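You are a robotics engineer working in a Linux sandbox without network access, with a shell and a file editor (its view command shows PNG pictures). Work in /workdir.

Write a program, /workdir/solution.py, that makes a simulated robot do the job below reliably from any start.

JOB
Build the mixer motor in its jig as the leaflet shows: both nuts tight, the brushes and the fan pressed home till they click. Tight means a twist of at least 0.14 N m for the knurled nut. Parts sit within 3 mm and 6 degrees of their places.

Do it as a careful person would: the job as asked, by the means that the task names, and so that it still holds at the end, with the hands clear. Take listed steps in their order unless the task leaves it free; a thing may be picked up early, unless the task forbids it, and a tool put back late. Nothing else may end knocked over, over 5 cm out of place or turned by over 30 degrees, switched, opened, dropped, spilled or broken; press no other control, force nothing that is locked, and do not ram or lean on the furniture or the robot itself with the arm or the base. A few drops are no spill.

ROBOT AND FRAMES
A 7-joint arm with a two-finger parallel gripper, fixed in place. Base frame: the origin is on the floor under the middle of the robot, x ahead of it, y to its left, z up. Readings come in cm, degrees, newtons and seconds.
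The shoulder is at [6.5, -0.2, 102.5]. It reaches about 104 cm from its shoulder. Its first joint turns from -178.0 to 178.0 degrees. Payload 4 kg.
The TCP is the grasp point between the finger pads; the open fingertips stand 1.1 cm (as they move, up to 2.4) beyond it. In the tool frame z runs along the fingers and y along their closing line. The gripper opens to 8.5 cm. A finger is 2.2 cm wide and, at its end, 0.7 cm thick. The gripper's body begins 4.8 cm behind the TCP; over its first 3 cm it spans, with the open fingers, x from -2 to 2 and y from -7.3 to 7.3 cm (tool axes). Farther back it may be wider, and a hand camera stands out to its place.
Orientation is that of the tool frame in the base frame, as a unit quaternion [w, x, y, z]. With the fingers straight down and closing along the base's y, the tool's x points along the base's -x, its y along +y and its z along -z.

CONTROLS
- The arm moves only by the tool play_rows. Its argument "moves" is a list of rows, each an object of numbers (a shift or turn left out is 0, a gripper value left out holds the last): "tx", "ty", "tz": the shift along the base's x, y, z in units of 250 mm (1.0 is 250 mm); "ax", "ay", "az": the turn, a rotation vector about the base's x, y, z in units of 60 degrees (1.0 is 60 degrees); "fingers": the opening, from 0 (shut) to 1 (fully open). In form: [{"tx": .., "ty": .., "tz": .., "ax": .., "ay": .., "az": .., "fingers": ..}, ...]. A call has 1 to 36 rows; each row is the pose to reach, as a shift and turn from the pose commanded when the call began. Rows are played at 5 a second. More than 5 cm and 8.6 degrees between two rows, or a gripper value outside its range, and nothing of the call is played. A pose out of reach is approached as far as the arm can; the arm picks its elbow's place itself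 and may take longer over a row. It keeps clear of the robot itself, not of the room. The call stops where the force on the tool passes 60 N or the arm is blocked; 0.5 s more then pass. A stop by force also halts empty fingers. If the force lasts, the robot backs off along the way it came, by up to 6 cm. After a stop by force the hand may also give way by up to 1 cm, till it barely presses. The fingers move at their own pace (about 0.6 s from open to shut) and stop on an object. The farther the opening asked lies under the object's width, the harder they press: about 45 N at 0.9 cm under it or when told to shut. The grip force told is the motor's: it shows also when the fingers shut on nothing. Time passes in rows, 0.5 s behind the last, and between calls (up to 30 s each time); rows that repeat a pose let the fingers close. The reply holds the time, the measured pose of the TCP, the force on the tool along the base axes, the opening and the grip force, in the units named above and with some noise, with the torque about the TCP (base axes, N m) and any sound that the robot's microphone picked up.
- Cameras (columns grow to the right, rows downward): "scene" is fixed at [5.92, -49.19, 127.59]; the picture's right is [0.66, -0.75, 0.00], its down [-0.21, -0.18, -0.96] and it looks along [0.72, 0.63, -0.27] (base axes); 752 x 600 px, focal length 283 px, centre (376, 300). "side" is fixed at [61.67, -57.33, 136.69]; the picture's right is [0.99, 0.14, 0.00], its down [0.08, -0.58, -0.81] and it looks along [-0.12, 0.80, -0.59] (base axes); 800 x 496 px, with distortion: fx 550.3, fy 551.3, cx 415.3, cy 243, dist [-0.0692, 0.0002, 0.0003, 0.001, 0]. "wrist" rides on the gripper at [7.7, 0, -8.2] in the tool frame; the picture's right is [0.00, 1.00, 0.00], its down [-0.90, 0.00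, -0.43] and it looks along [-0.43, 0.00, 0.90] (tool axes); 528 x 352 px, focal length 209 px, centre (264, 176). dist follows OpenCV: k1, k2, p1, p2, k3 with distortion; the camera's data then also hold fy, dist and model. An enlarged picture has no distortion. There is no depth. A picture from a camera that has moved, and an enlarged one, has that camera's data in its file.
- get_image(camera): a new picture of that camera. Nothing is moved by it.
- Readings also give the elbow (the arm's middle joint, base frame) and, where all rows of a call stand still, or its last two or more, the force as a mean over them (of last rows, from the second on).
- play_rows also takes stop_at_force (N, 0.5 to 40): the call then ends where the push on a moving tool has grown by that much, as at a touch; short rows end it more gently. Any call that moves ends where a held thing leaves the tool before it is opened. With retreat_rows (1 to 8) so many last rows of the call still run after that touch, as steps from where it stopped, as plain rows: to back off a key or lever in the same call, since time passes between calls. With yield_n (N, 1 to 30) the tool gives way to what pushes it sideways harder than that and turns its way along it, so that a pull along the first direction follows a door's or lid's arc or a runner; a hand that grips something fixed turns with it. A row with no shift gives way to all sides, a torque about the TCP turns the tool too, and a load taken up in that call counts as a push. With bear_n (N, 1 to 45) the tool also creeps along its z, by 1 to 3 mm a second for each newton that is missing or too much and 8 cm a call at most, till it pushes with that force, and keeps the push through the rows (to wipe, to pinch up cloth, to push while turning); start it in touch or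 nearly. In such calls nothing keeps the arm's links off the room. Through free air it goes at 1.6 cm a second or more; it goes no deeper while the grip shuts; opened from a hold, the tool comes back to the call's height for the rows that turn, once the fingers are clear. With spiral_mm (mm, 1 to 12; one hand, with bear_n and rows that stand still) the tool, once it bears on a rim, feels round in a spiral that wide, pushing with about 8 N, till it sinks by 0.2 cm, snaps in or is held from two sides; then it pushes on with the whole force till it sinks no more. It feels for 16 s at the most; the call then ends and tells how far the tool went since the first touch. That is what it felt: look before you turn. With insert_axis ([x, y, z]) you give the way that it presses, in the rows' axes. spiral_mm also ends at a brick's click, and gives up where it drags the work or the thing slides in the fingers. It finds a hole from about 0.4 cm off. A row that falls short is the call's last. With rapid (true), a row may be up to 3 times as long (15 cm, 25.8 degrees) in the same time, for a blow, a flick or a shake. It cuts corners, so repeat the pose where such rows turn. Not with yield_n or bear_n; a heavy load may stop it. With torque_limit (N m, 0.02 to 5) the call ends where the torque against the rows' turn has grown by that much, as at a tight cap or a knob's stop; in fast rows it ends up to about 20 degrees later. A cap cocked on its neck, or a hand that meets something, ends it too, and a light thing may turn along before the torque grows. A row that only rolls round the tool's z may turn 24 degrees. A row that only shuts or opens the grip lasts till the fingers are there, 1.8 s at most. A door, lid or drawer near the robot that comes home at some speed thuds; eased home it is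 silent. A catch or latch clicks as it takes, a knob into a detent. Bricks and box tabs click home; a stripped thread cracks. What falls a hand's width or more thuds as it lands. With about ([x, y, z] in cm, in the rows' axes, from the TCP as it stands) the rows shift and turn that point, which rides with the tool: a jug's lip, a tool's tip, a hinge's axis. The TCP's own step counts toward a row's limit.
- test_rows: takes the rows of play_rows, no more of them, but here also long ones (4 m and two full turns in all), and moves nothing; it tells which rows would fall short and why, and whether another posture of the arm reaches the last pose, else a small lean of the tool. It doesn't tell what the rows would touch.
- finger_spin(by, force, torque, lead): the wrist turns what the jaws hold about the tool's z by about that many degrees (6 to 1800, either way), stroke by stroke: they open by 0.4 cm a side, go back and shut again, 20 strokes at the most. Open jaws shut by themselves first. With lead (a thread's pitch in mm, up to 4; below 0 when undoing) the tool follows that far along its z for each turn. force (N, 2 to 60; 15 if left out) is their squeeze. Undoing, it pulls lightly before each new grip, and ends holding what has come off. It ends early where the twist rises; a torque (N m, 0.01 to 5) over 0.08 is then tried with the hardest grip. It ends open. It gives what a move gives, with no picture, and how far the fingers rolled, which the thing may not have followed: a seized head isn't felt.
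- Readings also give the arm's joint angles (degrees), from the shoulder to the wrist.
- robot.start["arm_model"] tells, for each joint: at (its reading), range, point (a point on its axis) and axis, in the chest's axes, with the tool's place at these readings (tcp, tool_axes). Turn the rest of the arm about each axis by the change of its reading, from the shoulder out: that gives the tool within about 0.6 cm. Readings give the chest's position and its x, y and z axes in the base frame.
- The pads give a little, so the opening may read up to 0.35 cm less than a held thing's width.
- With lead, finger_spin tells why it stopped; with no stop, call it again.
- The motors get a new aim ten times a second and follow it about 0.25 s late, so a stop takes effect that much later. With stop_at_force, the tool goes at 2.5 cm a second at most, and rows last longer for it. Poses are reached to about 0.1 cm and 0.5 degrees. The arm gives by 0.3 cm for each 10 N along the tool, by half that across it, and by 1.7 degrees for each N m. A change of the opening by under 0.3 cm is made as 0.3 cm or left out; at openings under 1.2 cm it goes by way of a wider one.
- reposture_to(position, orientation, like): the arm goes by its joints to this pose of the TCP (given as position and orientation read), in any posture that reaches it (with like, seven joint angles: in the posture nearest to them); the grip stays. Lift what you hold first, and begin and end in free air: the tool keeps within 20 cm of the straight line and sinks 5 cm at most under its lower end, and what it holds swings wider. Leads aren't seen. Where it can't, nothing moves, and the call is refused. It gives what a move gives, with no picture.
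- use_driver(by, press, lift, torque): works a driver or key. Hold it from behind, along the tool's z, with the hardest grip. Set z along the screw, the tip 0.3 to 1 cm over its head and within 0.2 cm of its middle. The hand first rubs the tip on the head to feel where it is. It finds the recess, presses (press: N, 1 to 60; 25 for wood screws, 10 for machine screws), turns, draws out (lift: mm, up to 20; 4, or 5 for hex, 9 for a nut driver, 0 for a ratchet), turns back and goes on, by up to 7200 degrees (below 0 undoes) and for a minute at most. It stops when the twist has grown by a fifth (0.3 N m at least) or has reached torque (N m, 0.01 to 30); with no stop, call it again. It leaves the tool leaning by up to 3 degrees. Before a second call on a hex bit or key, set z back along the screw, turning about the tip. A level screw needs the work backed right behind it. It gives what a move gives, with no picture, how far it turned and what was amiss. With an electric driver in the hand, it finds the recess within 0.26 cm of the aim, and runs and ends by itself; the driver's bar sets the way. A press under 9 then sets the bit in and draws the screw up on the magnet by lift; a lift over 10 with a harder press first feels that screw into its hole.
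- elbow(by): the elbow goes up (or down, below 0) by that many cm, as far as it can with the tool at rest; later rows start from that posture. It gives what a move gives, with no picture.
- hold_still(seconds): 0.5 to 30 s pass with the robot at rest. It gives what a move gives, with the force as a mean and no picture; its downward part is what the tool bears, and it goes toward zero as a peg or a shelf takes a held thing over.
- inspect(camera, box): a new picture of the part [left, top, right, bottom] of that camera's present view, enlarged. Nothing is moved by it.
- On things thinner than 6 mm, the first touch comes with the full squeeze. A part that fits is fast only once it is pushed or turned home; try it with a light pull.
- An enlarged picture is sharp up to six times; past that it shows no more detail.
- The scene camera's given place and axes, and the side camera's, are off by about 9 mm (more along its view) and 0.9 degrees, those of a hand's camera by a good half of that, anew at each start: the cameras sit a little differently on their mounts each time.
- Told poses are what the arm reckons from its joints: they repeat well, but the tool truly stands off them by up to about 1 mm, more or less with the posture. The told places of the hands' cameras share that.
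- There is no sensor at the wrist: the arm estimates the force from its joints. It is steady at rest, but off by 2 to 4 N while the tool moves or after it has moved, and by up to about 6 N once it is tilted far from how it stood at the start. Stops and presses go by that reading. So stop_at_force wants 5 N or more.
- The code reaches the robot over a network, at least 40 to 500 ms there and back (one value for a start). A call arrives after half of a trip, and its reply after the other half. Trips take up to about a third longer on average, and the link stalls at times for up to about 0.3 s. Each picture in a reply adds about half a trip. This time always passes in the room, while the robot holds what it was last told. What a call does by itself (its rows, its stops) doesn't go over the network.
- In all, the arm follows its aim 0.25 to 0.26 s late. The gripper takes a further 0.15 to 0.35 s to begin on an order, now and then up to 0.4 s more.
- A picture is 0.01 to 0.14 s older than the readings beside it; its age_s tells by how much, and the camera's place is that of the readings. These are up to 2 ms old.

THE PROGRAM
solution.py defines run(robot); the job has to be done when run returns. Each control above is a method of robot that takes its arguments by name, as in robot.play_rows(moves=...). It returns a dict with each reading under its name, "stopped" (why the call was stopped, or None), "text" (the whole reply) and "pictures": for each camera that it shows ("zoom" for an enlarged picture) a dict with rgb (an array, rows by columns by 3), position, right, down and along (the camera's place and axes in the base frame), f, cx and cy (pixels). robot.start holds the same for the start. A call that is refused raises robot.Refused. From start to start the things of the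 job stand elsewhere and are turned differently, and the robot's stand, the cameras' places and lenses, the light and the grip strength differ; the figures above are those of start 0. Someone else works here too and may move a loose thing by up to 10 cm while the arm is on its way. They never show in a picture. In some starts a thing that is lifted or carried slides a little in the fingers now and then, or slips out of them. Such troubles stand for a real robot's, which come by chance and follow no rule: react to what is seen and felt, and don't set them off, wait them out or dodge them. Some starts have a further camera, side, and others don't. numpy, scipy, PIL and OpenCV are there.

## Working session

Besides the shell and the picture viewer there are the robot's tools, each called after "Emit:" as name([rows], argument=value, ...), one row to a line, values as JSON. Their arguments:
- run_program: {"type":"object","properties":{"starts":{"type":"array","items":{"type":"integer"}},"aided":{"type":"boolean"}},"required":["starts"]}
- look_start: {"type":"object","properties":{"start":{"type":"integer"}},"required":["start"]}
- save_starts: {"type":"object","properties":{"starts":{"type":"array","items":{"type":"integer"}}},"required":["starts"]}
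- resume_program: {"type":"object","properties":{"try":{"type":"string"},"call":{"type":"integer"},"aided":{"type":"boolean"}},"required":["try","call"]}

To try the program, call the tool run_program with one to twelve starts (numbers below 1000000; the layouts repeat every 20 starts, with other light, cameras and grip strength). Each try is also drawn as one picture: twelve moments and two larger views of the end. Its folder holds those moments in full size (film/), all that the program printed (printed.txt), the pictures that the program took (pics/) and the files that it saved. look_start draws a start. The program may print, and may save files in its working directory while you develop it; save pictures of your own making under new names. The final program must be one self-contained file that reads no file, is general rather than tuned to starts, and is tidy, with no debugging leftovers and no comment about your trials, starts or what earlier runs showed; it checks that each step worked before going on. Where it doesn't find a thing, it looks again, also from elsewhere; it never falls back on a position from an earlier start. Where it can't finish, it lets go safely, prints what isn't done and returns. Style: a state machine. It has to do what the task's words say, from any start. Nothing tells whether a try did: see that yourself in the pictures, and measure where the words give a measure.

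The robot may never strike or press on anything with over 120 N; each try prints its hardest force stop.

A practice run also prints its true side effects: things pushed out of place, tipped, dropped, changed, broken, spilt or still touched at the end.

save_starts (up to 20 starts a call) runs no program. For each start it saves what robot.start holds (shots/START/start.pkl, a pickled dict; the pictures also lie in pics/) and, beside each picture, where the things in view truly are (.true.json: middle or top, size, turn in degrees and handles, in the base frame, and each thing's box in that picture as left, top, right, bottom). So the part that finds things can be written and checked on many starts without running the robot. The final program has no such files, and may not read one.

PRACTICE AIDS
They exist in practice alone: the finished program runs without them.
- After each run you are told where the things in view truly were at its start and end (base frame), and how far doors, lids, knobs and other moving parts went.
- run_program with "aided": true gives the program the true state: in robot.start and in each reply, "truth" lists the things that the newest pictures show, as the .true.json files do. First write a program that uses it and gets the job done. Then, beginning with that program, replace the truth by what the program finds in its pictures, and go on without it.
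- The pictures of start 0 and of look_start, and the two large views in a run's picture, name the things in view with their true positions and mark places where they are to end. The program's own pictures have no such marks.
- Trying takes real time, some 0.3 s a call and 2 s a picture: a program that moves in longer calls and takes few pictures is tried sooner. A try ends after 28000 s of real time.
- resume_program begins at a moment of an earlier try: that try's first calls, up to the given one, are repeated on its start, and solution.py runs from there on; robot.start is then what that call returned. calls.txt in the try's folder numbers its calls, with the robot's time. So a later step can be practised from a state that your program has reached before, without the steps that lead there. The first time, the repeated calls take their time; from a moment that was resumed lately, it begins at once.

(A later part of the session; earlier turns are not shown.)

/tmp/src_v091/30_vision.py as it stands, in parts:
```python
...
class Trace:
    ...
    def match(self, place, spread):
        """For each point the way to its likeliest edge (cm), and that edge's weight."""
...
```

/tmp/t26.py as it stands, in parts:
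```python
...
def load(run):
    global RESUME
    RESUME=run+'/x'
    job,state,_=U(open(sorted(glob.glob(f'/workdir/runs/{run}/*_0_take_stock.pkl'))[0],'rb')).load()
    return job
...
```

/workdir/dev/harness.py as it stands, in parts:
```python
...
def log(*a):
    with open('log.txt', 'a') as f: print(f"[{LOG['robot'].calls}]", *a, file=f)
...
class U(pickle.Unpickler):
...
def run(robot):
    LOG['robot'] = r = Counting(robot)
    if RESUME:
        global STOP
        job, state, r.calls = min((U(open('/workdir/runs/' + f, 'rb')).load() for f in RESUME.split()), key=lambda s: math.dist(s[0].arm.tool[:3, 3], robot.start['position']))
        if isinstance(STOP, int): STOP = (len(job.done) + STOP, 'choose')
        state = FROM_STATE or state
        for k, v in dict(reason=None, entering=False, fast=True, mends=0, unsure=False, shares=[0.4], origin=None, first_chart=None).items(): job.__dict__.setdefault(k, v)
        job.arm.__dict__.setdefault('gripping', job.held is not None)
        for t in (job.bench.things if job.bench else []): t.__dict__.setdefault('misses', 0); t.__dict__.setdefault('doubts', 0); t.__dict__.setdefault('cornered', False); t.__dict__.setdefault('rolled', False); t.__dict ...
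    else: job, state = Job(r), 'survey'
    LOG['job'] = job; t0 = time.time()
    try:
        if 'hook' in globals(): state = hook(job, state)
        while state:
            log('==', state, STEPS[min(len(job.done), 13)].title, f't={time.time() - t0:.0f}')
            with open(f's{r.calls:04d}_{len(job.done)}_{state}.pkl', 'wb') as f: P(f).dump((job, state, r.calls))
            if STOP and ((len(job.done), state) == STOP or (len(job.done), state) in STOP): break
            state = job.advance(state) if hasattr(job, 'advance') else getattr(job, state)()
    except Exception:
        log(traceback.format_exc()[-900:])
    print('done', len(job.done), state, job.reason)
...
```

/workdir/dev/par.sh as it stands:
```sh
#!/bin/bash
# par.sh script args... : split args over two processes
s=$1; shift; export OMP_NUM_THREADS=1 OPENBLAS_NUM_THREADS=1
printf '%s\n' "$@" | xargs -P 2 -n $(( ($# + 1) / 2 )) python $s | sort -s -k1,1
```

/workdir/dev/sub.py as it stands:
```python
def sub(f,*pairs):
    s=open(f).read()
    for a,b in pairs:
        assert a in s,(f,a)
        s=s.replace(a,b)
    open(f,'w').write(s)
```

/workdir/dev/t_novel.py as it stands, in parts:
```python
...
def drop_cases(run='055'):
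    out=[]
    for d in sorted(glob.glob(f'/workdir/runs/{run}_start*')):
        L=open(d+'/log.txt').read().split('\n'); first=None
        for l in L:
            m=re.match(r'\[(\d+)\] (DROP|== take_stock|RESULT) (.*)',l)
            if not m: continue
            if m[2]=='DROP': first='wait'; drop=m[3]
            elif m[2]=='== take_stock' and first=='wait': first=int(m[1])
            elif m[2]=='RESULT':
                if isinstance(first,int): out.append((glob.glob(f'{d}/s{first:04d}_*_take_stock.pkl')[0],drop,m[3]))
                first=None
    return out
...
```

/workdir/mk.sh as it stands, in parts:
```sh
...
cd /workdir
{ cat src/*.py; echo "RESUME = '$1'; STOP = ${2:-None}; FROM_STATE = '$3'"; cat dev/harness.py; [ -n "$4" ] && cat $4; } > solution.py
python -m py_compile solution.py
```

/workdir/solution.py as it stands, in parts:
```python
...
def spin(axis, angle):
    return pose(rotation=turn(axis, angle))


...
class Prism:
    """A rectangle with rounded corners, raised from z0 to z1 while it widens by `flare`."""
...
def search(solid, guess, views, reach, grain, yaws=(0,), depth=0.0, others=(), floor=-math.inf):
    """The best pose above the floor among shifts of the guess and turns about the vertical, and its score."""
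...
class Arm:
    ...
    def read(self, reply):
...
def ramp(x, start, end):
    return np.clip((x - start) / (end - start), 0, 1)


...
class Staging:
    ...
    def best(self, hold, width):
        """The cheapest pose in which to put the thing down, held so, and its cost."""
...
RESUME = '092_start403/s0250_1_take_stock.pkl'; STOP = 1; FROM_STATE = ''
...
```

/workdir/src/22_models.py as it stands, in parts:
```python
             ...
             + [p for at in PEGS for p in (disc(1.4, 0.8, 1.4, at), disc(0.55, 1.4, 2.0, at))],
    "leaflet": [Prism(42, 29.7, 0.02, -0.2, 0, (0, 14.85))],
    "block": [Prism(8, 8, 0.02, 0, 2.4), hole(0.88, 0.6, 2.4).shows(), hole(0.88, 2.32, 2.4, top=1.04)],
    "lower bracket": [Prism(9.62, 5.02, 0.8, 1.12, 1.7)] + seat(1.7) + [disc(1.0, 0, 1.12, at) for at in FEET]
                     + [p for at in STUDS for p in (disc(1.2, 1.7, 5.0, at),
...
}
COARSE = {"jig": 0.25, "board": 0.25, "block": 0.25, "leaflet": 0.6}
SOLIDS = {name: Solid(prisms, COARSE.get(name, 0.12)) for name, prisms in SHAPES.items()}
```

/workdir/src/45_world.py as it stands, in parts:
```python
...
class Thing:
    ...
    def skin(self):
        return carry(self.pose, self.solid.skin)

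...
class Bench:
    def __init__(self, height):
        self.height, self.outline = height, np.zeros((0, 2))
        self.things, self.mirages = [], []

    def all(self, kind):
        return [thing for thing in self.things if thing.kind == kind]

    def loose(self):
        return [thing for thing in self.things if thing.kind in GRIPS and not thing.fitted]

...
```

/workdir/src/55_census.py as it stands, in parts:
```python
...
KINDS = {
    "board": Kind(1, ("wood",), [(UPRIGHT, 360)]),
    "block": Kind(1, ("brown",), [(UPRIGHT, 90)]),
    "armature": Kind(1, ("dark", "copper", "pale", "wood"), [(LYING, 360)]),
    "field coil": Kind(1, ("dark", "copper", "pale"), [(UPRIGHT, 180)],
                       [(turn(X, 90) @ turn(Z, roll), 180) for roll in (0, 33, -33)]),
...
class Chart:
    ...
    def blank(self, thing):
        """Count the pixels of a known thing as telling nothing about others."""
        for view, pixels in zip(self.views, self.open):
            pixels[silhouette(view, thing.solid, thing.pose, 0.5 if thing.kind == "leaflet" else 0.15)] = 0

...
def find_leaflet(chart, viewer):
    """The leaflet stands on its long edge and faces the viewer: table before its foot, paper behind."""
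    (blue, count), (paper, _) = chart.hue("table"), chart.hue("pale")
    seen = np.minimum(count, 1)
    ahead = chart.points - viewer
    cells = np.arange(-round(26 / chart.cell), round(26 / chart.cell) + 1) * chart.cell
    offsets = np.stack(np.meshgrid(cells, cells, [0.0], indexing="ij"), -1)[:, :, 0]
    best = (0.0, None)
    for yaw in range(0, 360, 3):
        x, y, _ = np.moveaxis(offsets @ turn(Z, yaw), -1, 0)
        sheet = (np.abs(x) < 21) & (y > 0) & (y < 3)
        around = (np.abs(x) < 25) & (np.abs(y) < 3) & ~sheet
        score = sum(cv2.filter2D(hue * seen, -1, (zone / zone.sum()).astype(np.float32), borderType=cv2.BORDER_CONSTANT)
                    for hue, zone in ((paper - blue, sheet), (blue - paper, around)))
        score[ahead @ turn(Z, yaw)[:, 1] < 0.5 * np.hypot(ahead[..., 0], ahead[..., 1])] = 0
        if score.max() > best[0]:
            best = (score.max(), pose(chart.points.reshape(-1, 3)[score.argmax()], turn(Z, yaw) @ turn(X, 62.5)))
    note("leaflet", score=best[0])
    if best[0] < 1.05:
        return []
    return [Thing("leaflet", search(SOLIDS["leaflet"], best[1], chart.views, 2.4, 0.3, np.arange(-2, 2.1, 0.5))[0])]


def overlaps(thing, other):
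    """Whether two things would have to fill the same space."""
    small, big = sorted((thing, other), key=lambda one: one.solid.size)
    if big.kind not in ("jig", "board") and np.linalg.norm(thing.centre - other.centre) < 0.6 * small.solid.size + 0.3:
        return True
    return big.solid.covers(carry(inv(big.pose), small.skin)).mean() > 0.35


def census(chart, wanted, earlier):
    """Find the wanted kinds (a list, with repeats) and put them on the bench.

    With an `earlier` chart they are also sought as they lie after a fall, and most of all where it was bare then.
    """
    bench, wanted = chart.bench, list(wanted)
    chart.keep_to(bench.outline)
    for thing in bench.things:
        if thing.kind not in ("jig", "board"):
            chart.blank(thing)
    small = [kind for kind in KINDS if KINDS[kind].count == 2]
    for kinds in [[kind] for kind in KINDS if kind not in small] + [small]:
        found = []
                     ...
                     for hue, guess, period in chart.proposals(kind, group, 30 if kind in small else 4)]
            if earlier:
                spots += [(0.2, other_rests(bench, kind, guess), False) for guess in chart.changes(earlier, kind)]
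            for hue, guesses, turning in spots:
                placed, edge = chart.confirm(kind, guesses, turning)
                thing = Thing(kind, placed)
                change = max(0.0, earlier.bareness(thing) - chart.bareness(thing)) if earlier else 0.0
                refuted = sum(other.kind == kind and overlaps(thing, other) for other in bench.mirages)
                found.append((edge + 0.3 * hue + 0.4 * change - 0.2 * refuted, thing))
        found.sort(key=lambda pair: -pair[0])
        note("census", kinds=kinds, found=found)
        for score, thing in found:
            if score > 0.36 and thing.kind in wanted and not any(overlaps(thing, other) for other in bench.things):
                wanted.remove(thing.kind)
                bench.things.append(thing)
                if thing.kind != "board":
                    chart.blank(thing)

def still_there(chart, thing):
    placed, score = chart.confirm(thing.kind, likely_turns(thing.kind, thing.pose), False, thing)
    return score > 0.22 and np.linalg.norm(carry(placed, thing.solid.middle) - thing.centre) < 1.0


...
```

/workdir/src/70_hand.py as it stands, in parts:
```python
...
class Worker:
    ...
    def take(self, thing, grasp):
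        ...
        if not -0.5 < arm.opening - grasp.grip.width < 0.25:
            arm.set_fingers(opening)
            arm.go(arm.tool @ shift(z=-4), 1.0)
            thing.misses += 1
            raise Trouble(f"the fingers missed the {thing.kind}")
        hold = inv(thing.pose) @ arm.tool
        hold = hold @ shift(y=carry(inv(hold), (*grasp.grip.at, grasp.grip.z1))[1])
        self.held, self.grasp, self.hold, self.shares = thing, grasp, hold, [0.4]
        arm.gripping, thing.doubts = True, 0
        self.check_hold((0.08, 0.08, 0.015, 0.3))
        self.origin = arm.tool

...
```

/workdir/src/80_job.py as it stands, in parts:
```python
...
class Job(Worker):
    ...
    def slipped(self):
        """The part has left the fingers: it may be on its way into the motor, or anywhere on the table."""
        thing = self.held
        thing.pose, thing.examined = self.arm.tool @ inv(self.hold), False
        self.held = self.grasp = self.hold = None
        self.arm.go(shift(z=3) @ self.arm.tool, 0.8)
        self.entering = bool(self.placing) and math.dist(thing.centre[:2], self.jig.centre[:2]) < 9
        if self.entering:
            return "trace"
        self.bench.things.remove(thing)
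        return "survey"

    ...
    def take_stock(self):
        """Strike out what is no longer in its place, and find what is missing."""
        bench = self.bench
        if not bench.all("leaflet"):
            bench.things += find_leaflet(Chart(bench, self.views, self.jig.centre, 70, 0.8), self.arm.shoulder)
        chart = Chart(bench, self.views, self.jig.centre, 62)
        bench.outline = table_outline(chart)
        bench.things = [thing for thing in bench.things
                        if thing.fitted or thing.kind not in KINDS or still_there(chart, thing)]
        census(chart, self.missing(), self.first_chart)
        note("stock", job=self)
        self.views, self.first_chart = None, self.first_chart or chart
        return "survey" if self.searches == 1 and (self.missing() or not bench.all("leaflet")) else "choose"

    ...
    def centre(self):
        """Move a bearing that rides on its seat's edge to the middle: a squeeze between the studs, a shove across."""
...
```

```bash
cd /workdir; python - <<'E'
exec(open('dev/sub.py').read())
sub('src/22_models.py',
('''(0, 14.85))],
''','''(0, 14.85))],
    "leaflet's foot": [Prism(42, 19.4, 0.02, -0.1, 0.1, (0, 9.7))],
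'''),
('''"leaflet": 0.6}''','''"leaflet": 0.6, "leaflet's foot": 0.6}'''))
sub('src/55_census.py',
('''0.5 if thing.kind == "leaflet" else 0.15)]''','''0.5 if "leaflet" in thing.kind else 0.15)]'''),
('''table before its foot, paper behind."""''','''table before that edge, paper behind."""'''),
('''    return [Thing("leaflet", search(SOLIDS["leaflet"], best[1], chart.views, 2.4, 0.3, np.arange(-2, 2.1, 0.5))[0])]
''','''    placed, _ = search(SOLIDS["leaflet"], best[1], chart.views, 2.4, 0.3, np.arange(-2, 2.1, 0.5))
    return [Thing("leaflet", placed), Thing("leaflet's foot", placed @ spin(X, -62.5))]
'''),
('''    With an `earlier` chart they are also sought as they lie after a fall, and most of all where it was bare then.
''','''    With an `earlier` chart they are also sought as they lie after a fall: most of all where it was bare then,
    and near where they were lost.
'''),
('''                found.append((edge + 0.3 * hue + 0.4 * change - 0.2 * refuted, thing))
''','''                near = ramp(math.dist(thing.centre[:2], bench.lost[kind]), 40, 10) if kind in bench.lost else 0.5
                found.append((edge + 0.3 * hue + 0.4 * change + 0.16 * (near - 0.5) - 0.2 * refuted, thing))
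'''))
sub('src/45_world.py',
('''        self.things, self.mirages = [], []
''','''        self.things, self.mirages = [], []
        self.lost = {}          # where a thing of each kind went missing, until one is gripped again

    def lose(self, thing):
        self.things.remove(thing)
        self.lost.setdefault(thing.kind, thing.centre[:2])
'''))
sub('src/70_hand.py',('''        arm.gripping, thing.doubts = True, 0
''','''        arm.gripping, thing.doubts = True, 0
        self.bench.lost.pop(thing.kind, None)
'''))
s=open('src/80_job.py').read()
s=s.replace('self.bench.things.remove(thing)','self.bench.lose(thing)').replace('''        bench.things = [thing for thing in bench.things
                        if thing.fitted or thing.kind not in KINDS or still_there(chart, thing)]
''','''        for thing in list(bench.things):
            if thing.kind in KINDS and not thing.fitted and not still_there(chart, thing):
                bench.lose(thing)
''')
open('src/80_job.py','w').write(s)
sub('dev/harness.py',("        job.arm.__dict__.setdefault('gripping'","        if job.bench: job.bench.__dict__.setdefault('lost', {})\n        job.arm.__dict__.setdefault('gripping'"))
E
./mk.sh; grep -h -E "DROP|RESULT" runs/057_start248/log.txt | head -6; cat dev/h_drop2.py | head -50; for r in 054 055 057 059 060 073; do echo $r $(cat runs/${r}_*/log.txt | grep -c RESULT); done; python - <<'E'
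exec(open('/workdir/solution.py').read())
s=SOLIDS["leaflet's foot"]; print(s.skin.shape,s.skin.min(0),s.skin.max(0),s.size,s.cell, SOLIDS['leaflet'].skin.shape)
E
```

```text
[124] DROP fan [53.82 29.27 91.72]
[277] RESULT fan ok troubles 3 searches 3 [([54.1, 29.7, 73.4], 15)] 
[279] DROP fan [57.75 31.99 79.94]
[357] RESULT fan ok troubles 1 searches 2 [([57.7, 32.0, 72.8], 0)] 
[359] DROP fan [53.41 33.35 84.  ]
[436] RESULT fan ok troubles 1 searches 2 [([53.8, 33.3, 72.8], 0)] 
# drop parts again and again, and recover them; nothing is assembled
import random
ORDER = globals().get('ORDER', [3, 3, 3, 3]); T = {'k': 0, 'dropped': False}
_leave, _choose = Job.leave, Job.choose
Job.step = property(lambda self: STEPS[ORDER[min(T['k'], len(ORDER) - 1)]])
Job.frame = property(lambda self: self.jig.pose @ shift(z=1.0))
def where(kind):
    LOG['truth'].clear()
    for cam in LOG['robot'].start['pictures']: LOG['robot'].get_image(camera=cam)
    return [t for t in LOG['truth'].values() if NAMES.get(t['name']) == kind]
def result(self, how):
    log('RESULT', self.step.title, how, 'troubles', self.troubles, 'searches', self.searches, T.get('lay'), self.reason if how != 'ok' else '')
    self.troubles, self.searches, T['dropped'] = 0, 1, False
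def bring(self):
    arm = self.arm; rnd = random.Random(LOG['robot'].calls + int(1000 * arm.eye.mount[0, 3]))
    self.check_hold()
    if self.unsure: raise Trouble('slid too far')
    placing = best_placing(arm, self.room(), self.step, self.frame, self.hold, self.grasp.grip.width)
    if placing.home is None: raise Trouble('cannot be fitted')
    if T['dropped']:
        result(self, 'ok')
        if ORDER[T['k'] + 1:T['k'] + 2] != [ORDER[T['k']]]:
            T['next'] = True
            return 'set_down'
        T['k'] += 1
    self.bias, self.placing = np.eye(4), placing
    path = route(arm, self.room(), self.goal(self.step.lead + self.step.hover), arm.opening, 2.5)
    arm.play(path[:rnd.randint(2, max(3, int(0.7 * len(path))))]); arm.gripping = False
    arm.set_fingers(self.grasp.grip.width + 0.5); log('DROP', self.held.kind, fmt(arm.tool[:3, 3]))
    arm.robot.hold_still(seconds=3); T['lay'] = [(t['centre'], t['tilt']) for t in where(self.held.kind)]; log('LIES', T['lay'])
    T['dropped'] = True
    if any(c[2] < 60 for c, _ in T['lay']): self.searches = 9
    raise Trouble('dropped', 'slipped')
def leave(self):
    _leave(self)
    if T['k'] >= len(ORDER) or not self.bench: return None
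    kind = self.step.kind; result(self, 'FAIL'); now = where(kind); log('TRUTH', [(t['centre'], t['tilt']) for t in now])
    self.bench.things = [t for t in self.bench.things if t.kind != kind]
    for i in range(KINDS[kind].count):
        t = from_truth(now[i]) if i < len(now) else Thing(kind, pose((-50, -50 - 20 * T['k'], 10 * i))); t.fitted = True; self.bench.things.append(t)
    while T['k'] < len(ORDER) and self.step.kind == kind: T['k'] += 1
    return 'choose'
def choose(self):
    if T.pop('next', False): T['k'] += 1
    return 'leave' if T['k'] >= len(ORDER) else _choose(self)
def trace(self):
    self.bench.things.remove(self.part); return 'survey'
Job.bring, Job.leave, Job.choose, Job.trace = bring, leave, choose, trace
054 0
055 84
057 44
059 13
060 0
073 0
(1848, 3) [-20.975   0.025  -0.075] [20.975 19.375  0.075] 23.13222859994255 0.05 (1364, 3)
```

```bash
cd /workdir; cat > /tmp/t30.py <<'E'
import sys; args=sys.argv[1:]; sys.argv.append('x')
exec(open('/tmp/t26.py').read())
def cases():
    out=[]
    for d in sorted(glob.glob('/workdir/runs/05[579]_start*')):
        first=None
        for l in open(d+'/log.txt'):
            m=re.match(r'\[(\d+)\] (DROP|== take_stock|RESULT|LIES) (.*)',l)
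            if not m: continue
            if m[2]=='DROP': first='wait'; drop=m[3]
            elif m[2]=='LIES': lies=eval(m[3])
            elif m[2]=='== take_stock' and first=='wait': first=int(m[1])
            elif m[2]=='RESULT':
                if isinstance(first,int) and drop.split()[0] in ('bearing','nut','sleeve','brush') and len(lies)==2 and min(c[2] for c,_ in lies)>60:
                    out.append((glob.glob(f'{d}/s{first:04d}_*_take_stock.pkl')[0],drop,lies,m[3]))
                first=None
    return out
C=cases()
if not args: print(len(C))
for i in map(int,args):
    f,drop,lies,res=C[i]; RESUME=f[14:]; kind=drop.split()[0]; at=np.array(drop[drop.index('[')+1:-1].split(),float)
    job,_,_=U(open(f,'rb')).load(); b=job.bench; b.lost={kind:at[:2]}
    b.things=[t for t in b.things if t.kind!='leaflet']
    true,tilt=max(lies,key=lambda c:min([math.dist(c[0],t.centre) for t in b.all(kind)] or [0])); F=[]
    def note(what,*a,found=(),**k): F.extend(x for x in found if x[1].kind==kind)
    t0=time.time(); job.take_stock(); good=max([s for s,t in F if math.dist(t.centre,true)<2] or [0])
    bad=[(round(float(s),2),t.centre[:2].round().tolist()) for s,t in F if math.dist(t.centre,true)>=2 and s>good-0.1 and not any(overlaps(t,o) for o in b.things[:-1])]
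    print(f'{i:02d}',RESUME[:18],kind,'d%.0f'%math.dist(at[:2],true[:2]),f'{good:.2f}',(true,tilt,bad[:3]) if bad or good<0.45 else '',flush=True)
E
n=$(python /tmp/t30.py); echo $n; timeout 560 bash dev/par.sh /tmp/t30.py $(seq 0 $((n-1)))
```

```text
12
00 055_start220/s1882 nut d10 0.00 ([48.3, -12.9, 72.8], 0, [(1.45, [52.0, -3.0]), (1.31, [52.0, -3.0]), (1.27, [52.0, -3.0])])
01 055_start220/s1966 nut d10 0.00 ([77.9, -7.8, 72.8], 0, [(1.41, [71.0, -1.0]), (1.29, [71.0, -1.0]), (1.26, [71.0, -1.0])])
02 055_start220/s2052 brush d1 1.06 
03 055_start220/s2140 brush d4 0.00 ([62.4, -4.5, 72.7], 90, [(1.1, [62.0, -1.0]), (0.89, [61.0, -1.0]), (0.82, [62.0, -1.0])])
04 055_start221/s1365 sleeve d10 0.00 ([33.0, 31.9, 74.1], 0, [(0.85, [33.0, 42.0]), (0.83, [33.0, 42.0]), (0.65, [48.0, 29.0])])
05 055_start221/s1631 sleeve d38 0.00 ([59.8, 8.8, 74.1], 0, [(0.8, [26.0, 61.0]), (0.75, [37.0, 37.0]), (0.68, [25.0, 59.0])])
06 055_start221/s2952 brush d1 0.00 ([60.2, 29.2, 72.7], 90, [(0.98, [57.0, 29.0]), (0.87, [57.0, 30.0]), (0.82, [58.0, 29.0])])
07 055_start221/s3070 brush d12 0.00 ([60.2, 29.2, 72.7], 90, [(1.2, [54.0, 41.0]), (1.03, [54.0, 41.0]), (0.99, [55.0, 40.0])])
08 055_start223/s1215 sleeve d16 0.00 ([33.4, 36.5, 74.1], 0, [(1.05, [42.0, 56.0]), (0.94, [42.0, 56.0]), (0.6, [48.0, 48.0])])
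09 055_start223/s1337 sleeve d16 0.00 ([33.4, 36.5, 74.1], 0, [(1.25, [52.0, 44.0]), (1.1, [52.0, 44.0]), (0.7, [48.0, 48.0])])
10 055_start223/s2049 nut d1 0.00 ([24.2, 49.5, 72.8], 0, [(1.31, [28.0, 47.0]), (1.26, [28.0, 47.0]), (1.2, [28.0, 47.0])])
11 055_start223/s3298 brush d30 0.00 ([59.4, 37.2, 72.7], 90, [(1.13, [33.0, 43.0]), (1.13, [33.0, 43.0]), (0.95, [32.0, 43.0])])
```

```bash
cd /workdir; python - <<'E'
s=open('/tmp/t30.py').read()
a=s.index('def cases'); b=s.index('C=cases()')
s=s[:a]+'''def cases():
    out=[]
    for d in sorted(glob.glob('/workdir/runs/0[5-9]*_start*')):
        if d[14:17]<'055' or not os.path.exists(d+'/log.txt') or not os.path.exists(d+'/chart.pkl'): continue
        first=kind=None
        for l in open(d+'/log.txt'):
            m=re.match(r'\\[(\\d+)\\] (DROP|LOST|== take_stock|pre-grasp|in hand) (.*)',l)
            if not m: continue
            if m[2] in('DROP','LOST'): first='wait'; drop=f'{kind} '+re.search(r'\\[.*?\\]',m[3])[0]
            elif m[2]=='== take_stock' and first=='wait': first=int(m[1])
            elif m[2]=='in hand':
                kind=m[3].split(' share')[0]
                if isinstance(first,int) and drop.startswith(kind):
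                    p=np.array(re.search(r'\\[(.*?)\\]',m[3])[1].split(),float).round(1).tolist()
                    if kind in ('bearing','nut','sleeve','brush'): out.append((glob.glob(f'{d}/s{first:04d}_*_take_stock.pkl')[0],drop,[(p,0)],''))
                    first=None
    return out
'''+s[b:]
s=s.replace("F=[]\n","F=[]\n    if any(math.dist(true,t.centre)<2 for t in b.all(kind)): continue\n")
open('/tmp/t30.py','w').write(s)
E
n=$(python /tmp/t30.py); echo $n; timeout 560 bash dev/par.sh /tmp/t30.py $(seq 0 $((n-1)))
```

```text
69
01 055_start220/s1022 sleeve d7 1.12 
02 055_start220/s1127 sleeve d0 1.40 
03 055_start220/s1733 bearing d5 0.91 ([53.6, 20.8, 74.1], 0, [(1.19, [57.0, 19.0]), (1.06, [57.0, 19.0])])
04 055_start220/s1882 nut d0 1.45 
05 055_start220/s1966 nut d0 1.41 
06 055_start220/s2052 brush d1 1.06 
07 055_start220/s2140 brush d0 1.10 
08 055_start221/s1365 sleeve d0 0.85 
09 055_start221/s1631 sleeve d21 0.00 ([32.5, 60.0, 72.6], 0, [(0.8, [26.0, 61.0]), (0.75, [37.0, 37.0]), (0.68, [25.0, 59.0])])
11 055_start221/s2809 nut d10 1.28 
12 055_start221/s2952 brush d1 0.98 
13 055_start221/s3070 brush d1 1.20 
14 055_start223/s0350 bearing d1 1.24 
15 055_start223/s1215 sleeve d10 1.05 
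16 055_start223/s1337 sleeve d4 1.25 
17 055_start223/s1937 bearing d3 1.20 
18 055_start223/s2049 nut d4 1.31 
22 055_start228/s2496 sleeve d4 1.09 
23 055_start228/s3903 nut d2 1.17 
24 055_start228/s4044 nut d12 0.95 ([54.3, 25.1, 73.2], 0, [(0.95, [56.0, 44.0]), (0.95, [56.0, 44.0]), (0.94, [63.0, 41.0])])
26 055_start228/s4529 brush d8 1.18 
27 055_start231/s0244 bearing d1 1.20 
28 055_start231/s1019 sleeve d0 0.99 
29 055_start231/s1107 sleeve d4 1.16 
30 055_start231/s1720 bearing d0 1.17 
31 055_start231/s1811 nut d0 1.23 
32 055_start231/s1902 nut d7 0.94 ([47.7, 47.5, 72.9], 0, [(1.0, [47.0, 55.0]), (0.96, [47.0, 63.0]), (0.95, [47.0, 55.0])])
33 055_start231/s2144 brush d4 1.13 
34 055_start231/s2234 brush d2 1.13 
37 055_start236/s4111 nut d0 1.43 
38 055_start236/s4227 brush d4 1.17 
39 055_start236/s4343 brush d12 0.99 ([34.5, 66.3, 72.7], 0, [(0.98, [42.0, 29.0])])
40 060_start314/s0774 nut d0 1.08 
41 060_start314/s0947 brush d12 1.17 
42 061_start332/s0413 sleeve d5 1.10 
43 061_start332/s0587 bearing d3 1.27 
44 061_start335/s0801 brush d10 1.12 
45 061_start335/s1791 brush d8 1.20 
46 061_start338/s6761 brush d10 1.16 
47 071_start343/s0217 bearing d1 1.24 
48 072_start360/s0668 nut d2 1.30 
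50 072_start365/s0817 brush d5 1.19 
53 073_start307/s0197 bearing d7 1.31 
54 073_start307/s0884 brush d6 1.24 
56 073_start338/s0462 sleeve d3 1.16 
57 073_start338/s0716 sleeve d4 1.19 
58 073_start338/s0808 sleeve d5 1.27 
59 073_start338/s0904 sleeve d0 1.33 
60 073_start338/s1165 brush d11 0.00 ([55.9, 53.4, 72.6], 0, [(1.21, [62.0, 46.0]), (1.03, [61.0, 46.0]), (0.97, [61.0, 45.0])])
61 073_start338/s1304 brush d4 1.14 
62 073_start360/s0362 sleeve d6 1.21 
63 073_start360/s0538 bearing d8 0.38 ([57.3, 18.5, 72.4], 0, [(1.27, [63.0, 23.0]), (1.13, [63.0, 23.0]), (0.85, [51.0, -2.0])])
64 073_start360/s0793 brush d6 1.18 
65 073_start365/s0381 sleeve d6 1.27 
66 075_start332/s0453 sleeve d3 1.13 
67 079_start403/s0330 bearing d1 1.19 
68 094_start403/s0385 bearing d2 0.69 ([23.0, 58.7, 73.1], 0, [(0.62, [47.0, 39.0])])
```

```bash
cd /workdir; sed -i 's/bench.lost\[kind\]), 40, 10)/bench.lost[kind]), 32, 10)/' src/55_census.py; python dev/final.py; cp solution.py /tmp/solution_v095.py; rm -rf /tmp/src_v095; cp -r src /tmp/src_v095; diff solution.py /tmp/solution_v091.py | grep '^<' | cut -c1-130
```

```text
unused in keep_to {'pixels'}
2643 lines; longest 120 ; over 120: 0
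<     "leaflet's foot": [Prism(42, 19.4, 0.02, -0.1, 0.1, (0, 9.7))],
<     "bearing": [disc(2.2, 0, 0.7), hole(1.9, 0.66, 0.7).shows((1,)), disc(1.2, 0.6, 0.7),
<                 hole(1.9, 0, 0.04).shows((0,)), disc(1.2, 0, 0.1), hole(0.84, 0, 0.7)],
< COARSE = {"jig": 0.25, "board": 0.25, "block": 0.25, "leaflet": 0.6, "leaflet's foot": 0.6}
<         self.shifts = self.misses = self.doubts = 0
<         self.lost = {}          # where a thing of each kind went missing, until one is gripped again
< 
<     def lose(self, thing):
<         self.things.remove(thing)
<         self.lost.setdefault(thing.kind, thing.centre[:2])
<     "bearing": Kind(2, ("pale", "dark"), [(UPRIGHT, 0)], [(LYING, 180)]),
<     if kind not in ("bearing", "sleeve", "field coil"):
<     return [nudged(placed, (0, 0, 0, 0, 0, yaw), PIVOTS.get(kind, (0, 0, 0))) @ shift(z=along)
<             for yaw in yaws for along in ((0, -1.8, 1.8) if kind == "armature" else (0,))]
<         for yaw in np.arange(0, period or 1, 15 if kind in ("bearing", "sleeve") else np.clip(90 / solid.size, 10, 30)):
<             pixels[silhouette(view, thing.solid, thing.pose, 0.5 if "leaflet" in thing.kind else 0.15)] = 0
<     """The leaflet stands on its long edge and faces the viewer: table before that edge, paper behind."""
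<     if best[0] < 1.05:
<         return []
<     placed, _ = search(SOLIDS["leaflet"], best[1], chart.views, 2.4, 0.3, np.arange(-2, 2.1, 0.5))
<     return [Thing("leaflet", placed), Thing("leaflet's foot", placed @ spin(X, -62.5))]
<     With an `earlier` chart they are also sought as they lie after a fall: most of all where it was bare then,
<     and near where they were lost.
<                 near = ramp(math.dist(thing.centre[:2], bench.lost[kind]), 32, 10) if kind in bench.lost else 0.5
<                 found.append((edge + 0.3 * hue + 0.4 * change + 0.16 * (near - 0.5) - 0.2 * refuted, thing))
<             thing.doubts += 1
<             thing.examined, thing.doubts = False, thing.doubts + 1
<         arm.gripping, thing.doubts = True, 0
<         self.bench.lost.pop(thing.kind, None)
<         self.bench.lose(thing)
<         for thing in list(bench.things):
<             if thing.kind in KINDS and not thing.fitted and not still_there(chart, thing):
<                 bench.lose(thing)
<         self.bench.lose(thing)
<         if thing.doubts > 2:
<             self.refute(thing, f"the {thing.kind} can't be made out")
<             self.bench.lose(thing)
<             self.bench.lose(thing)
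```

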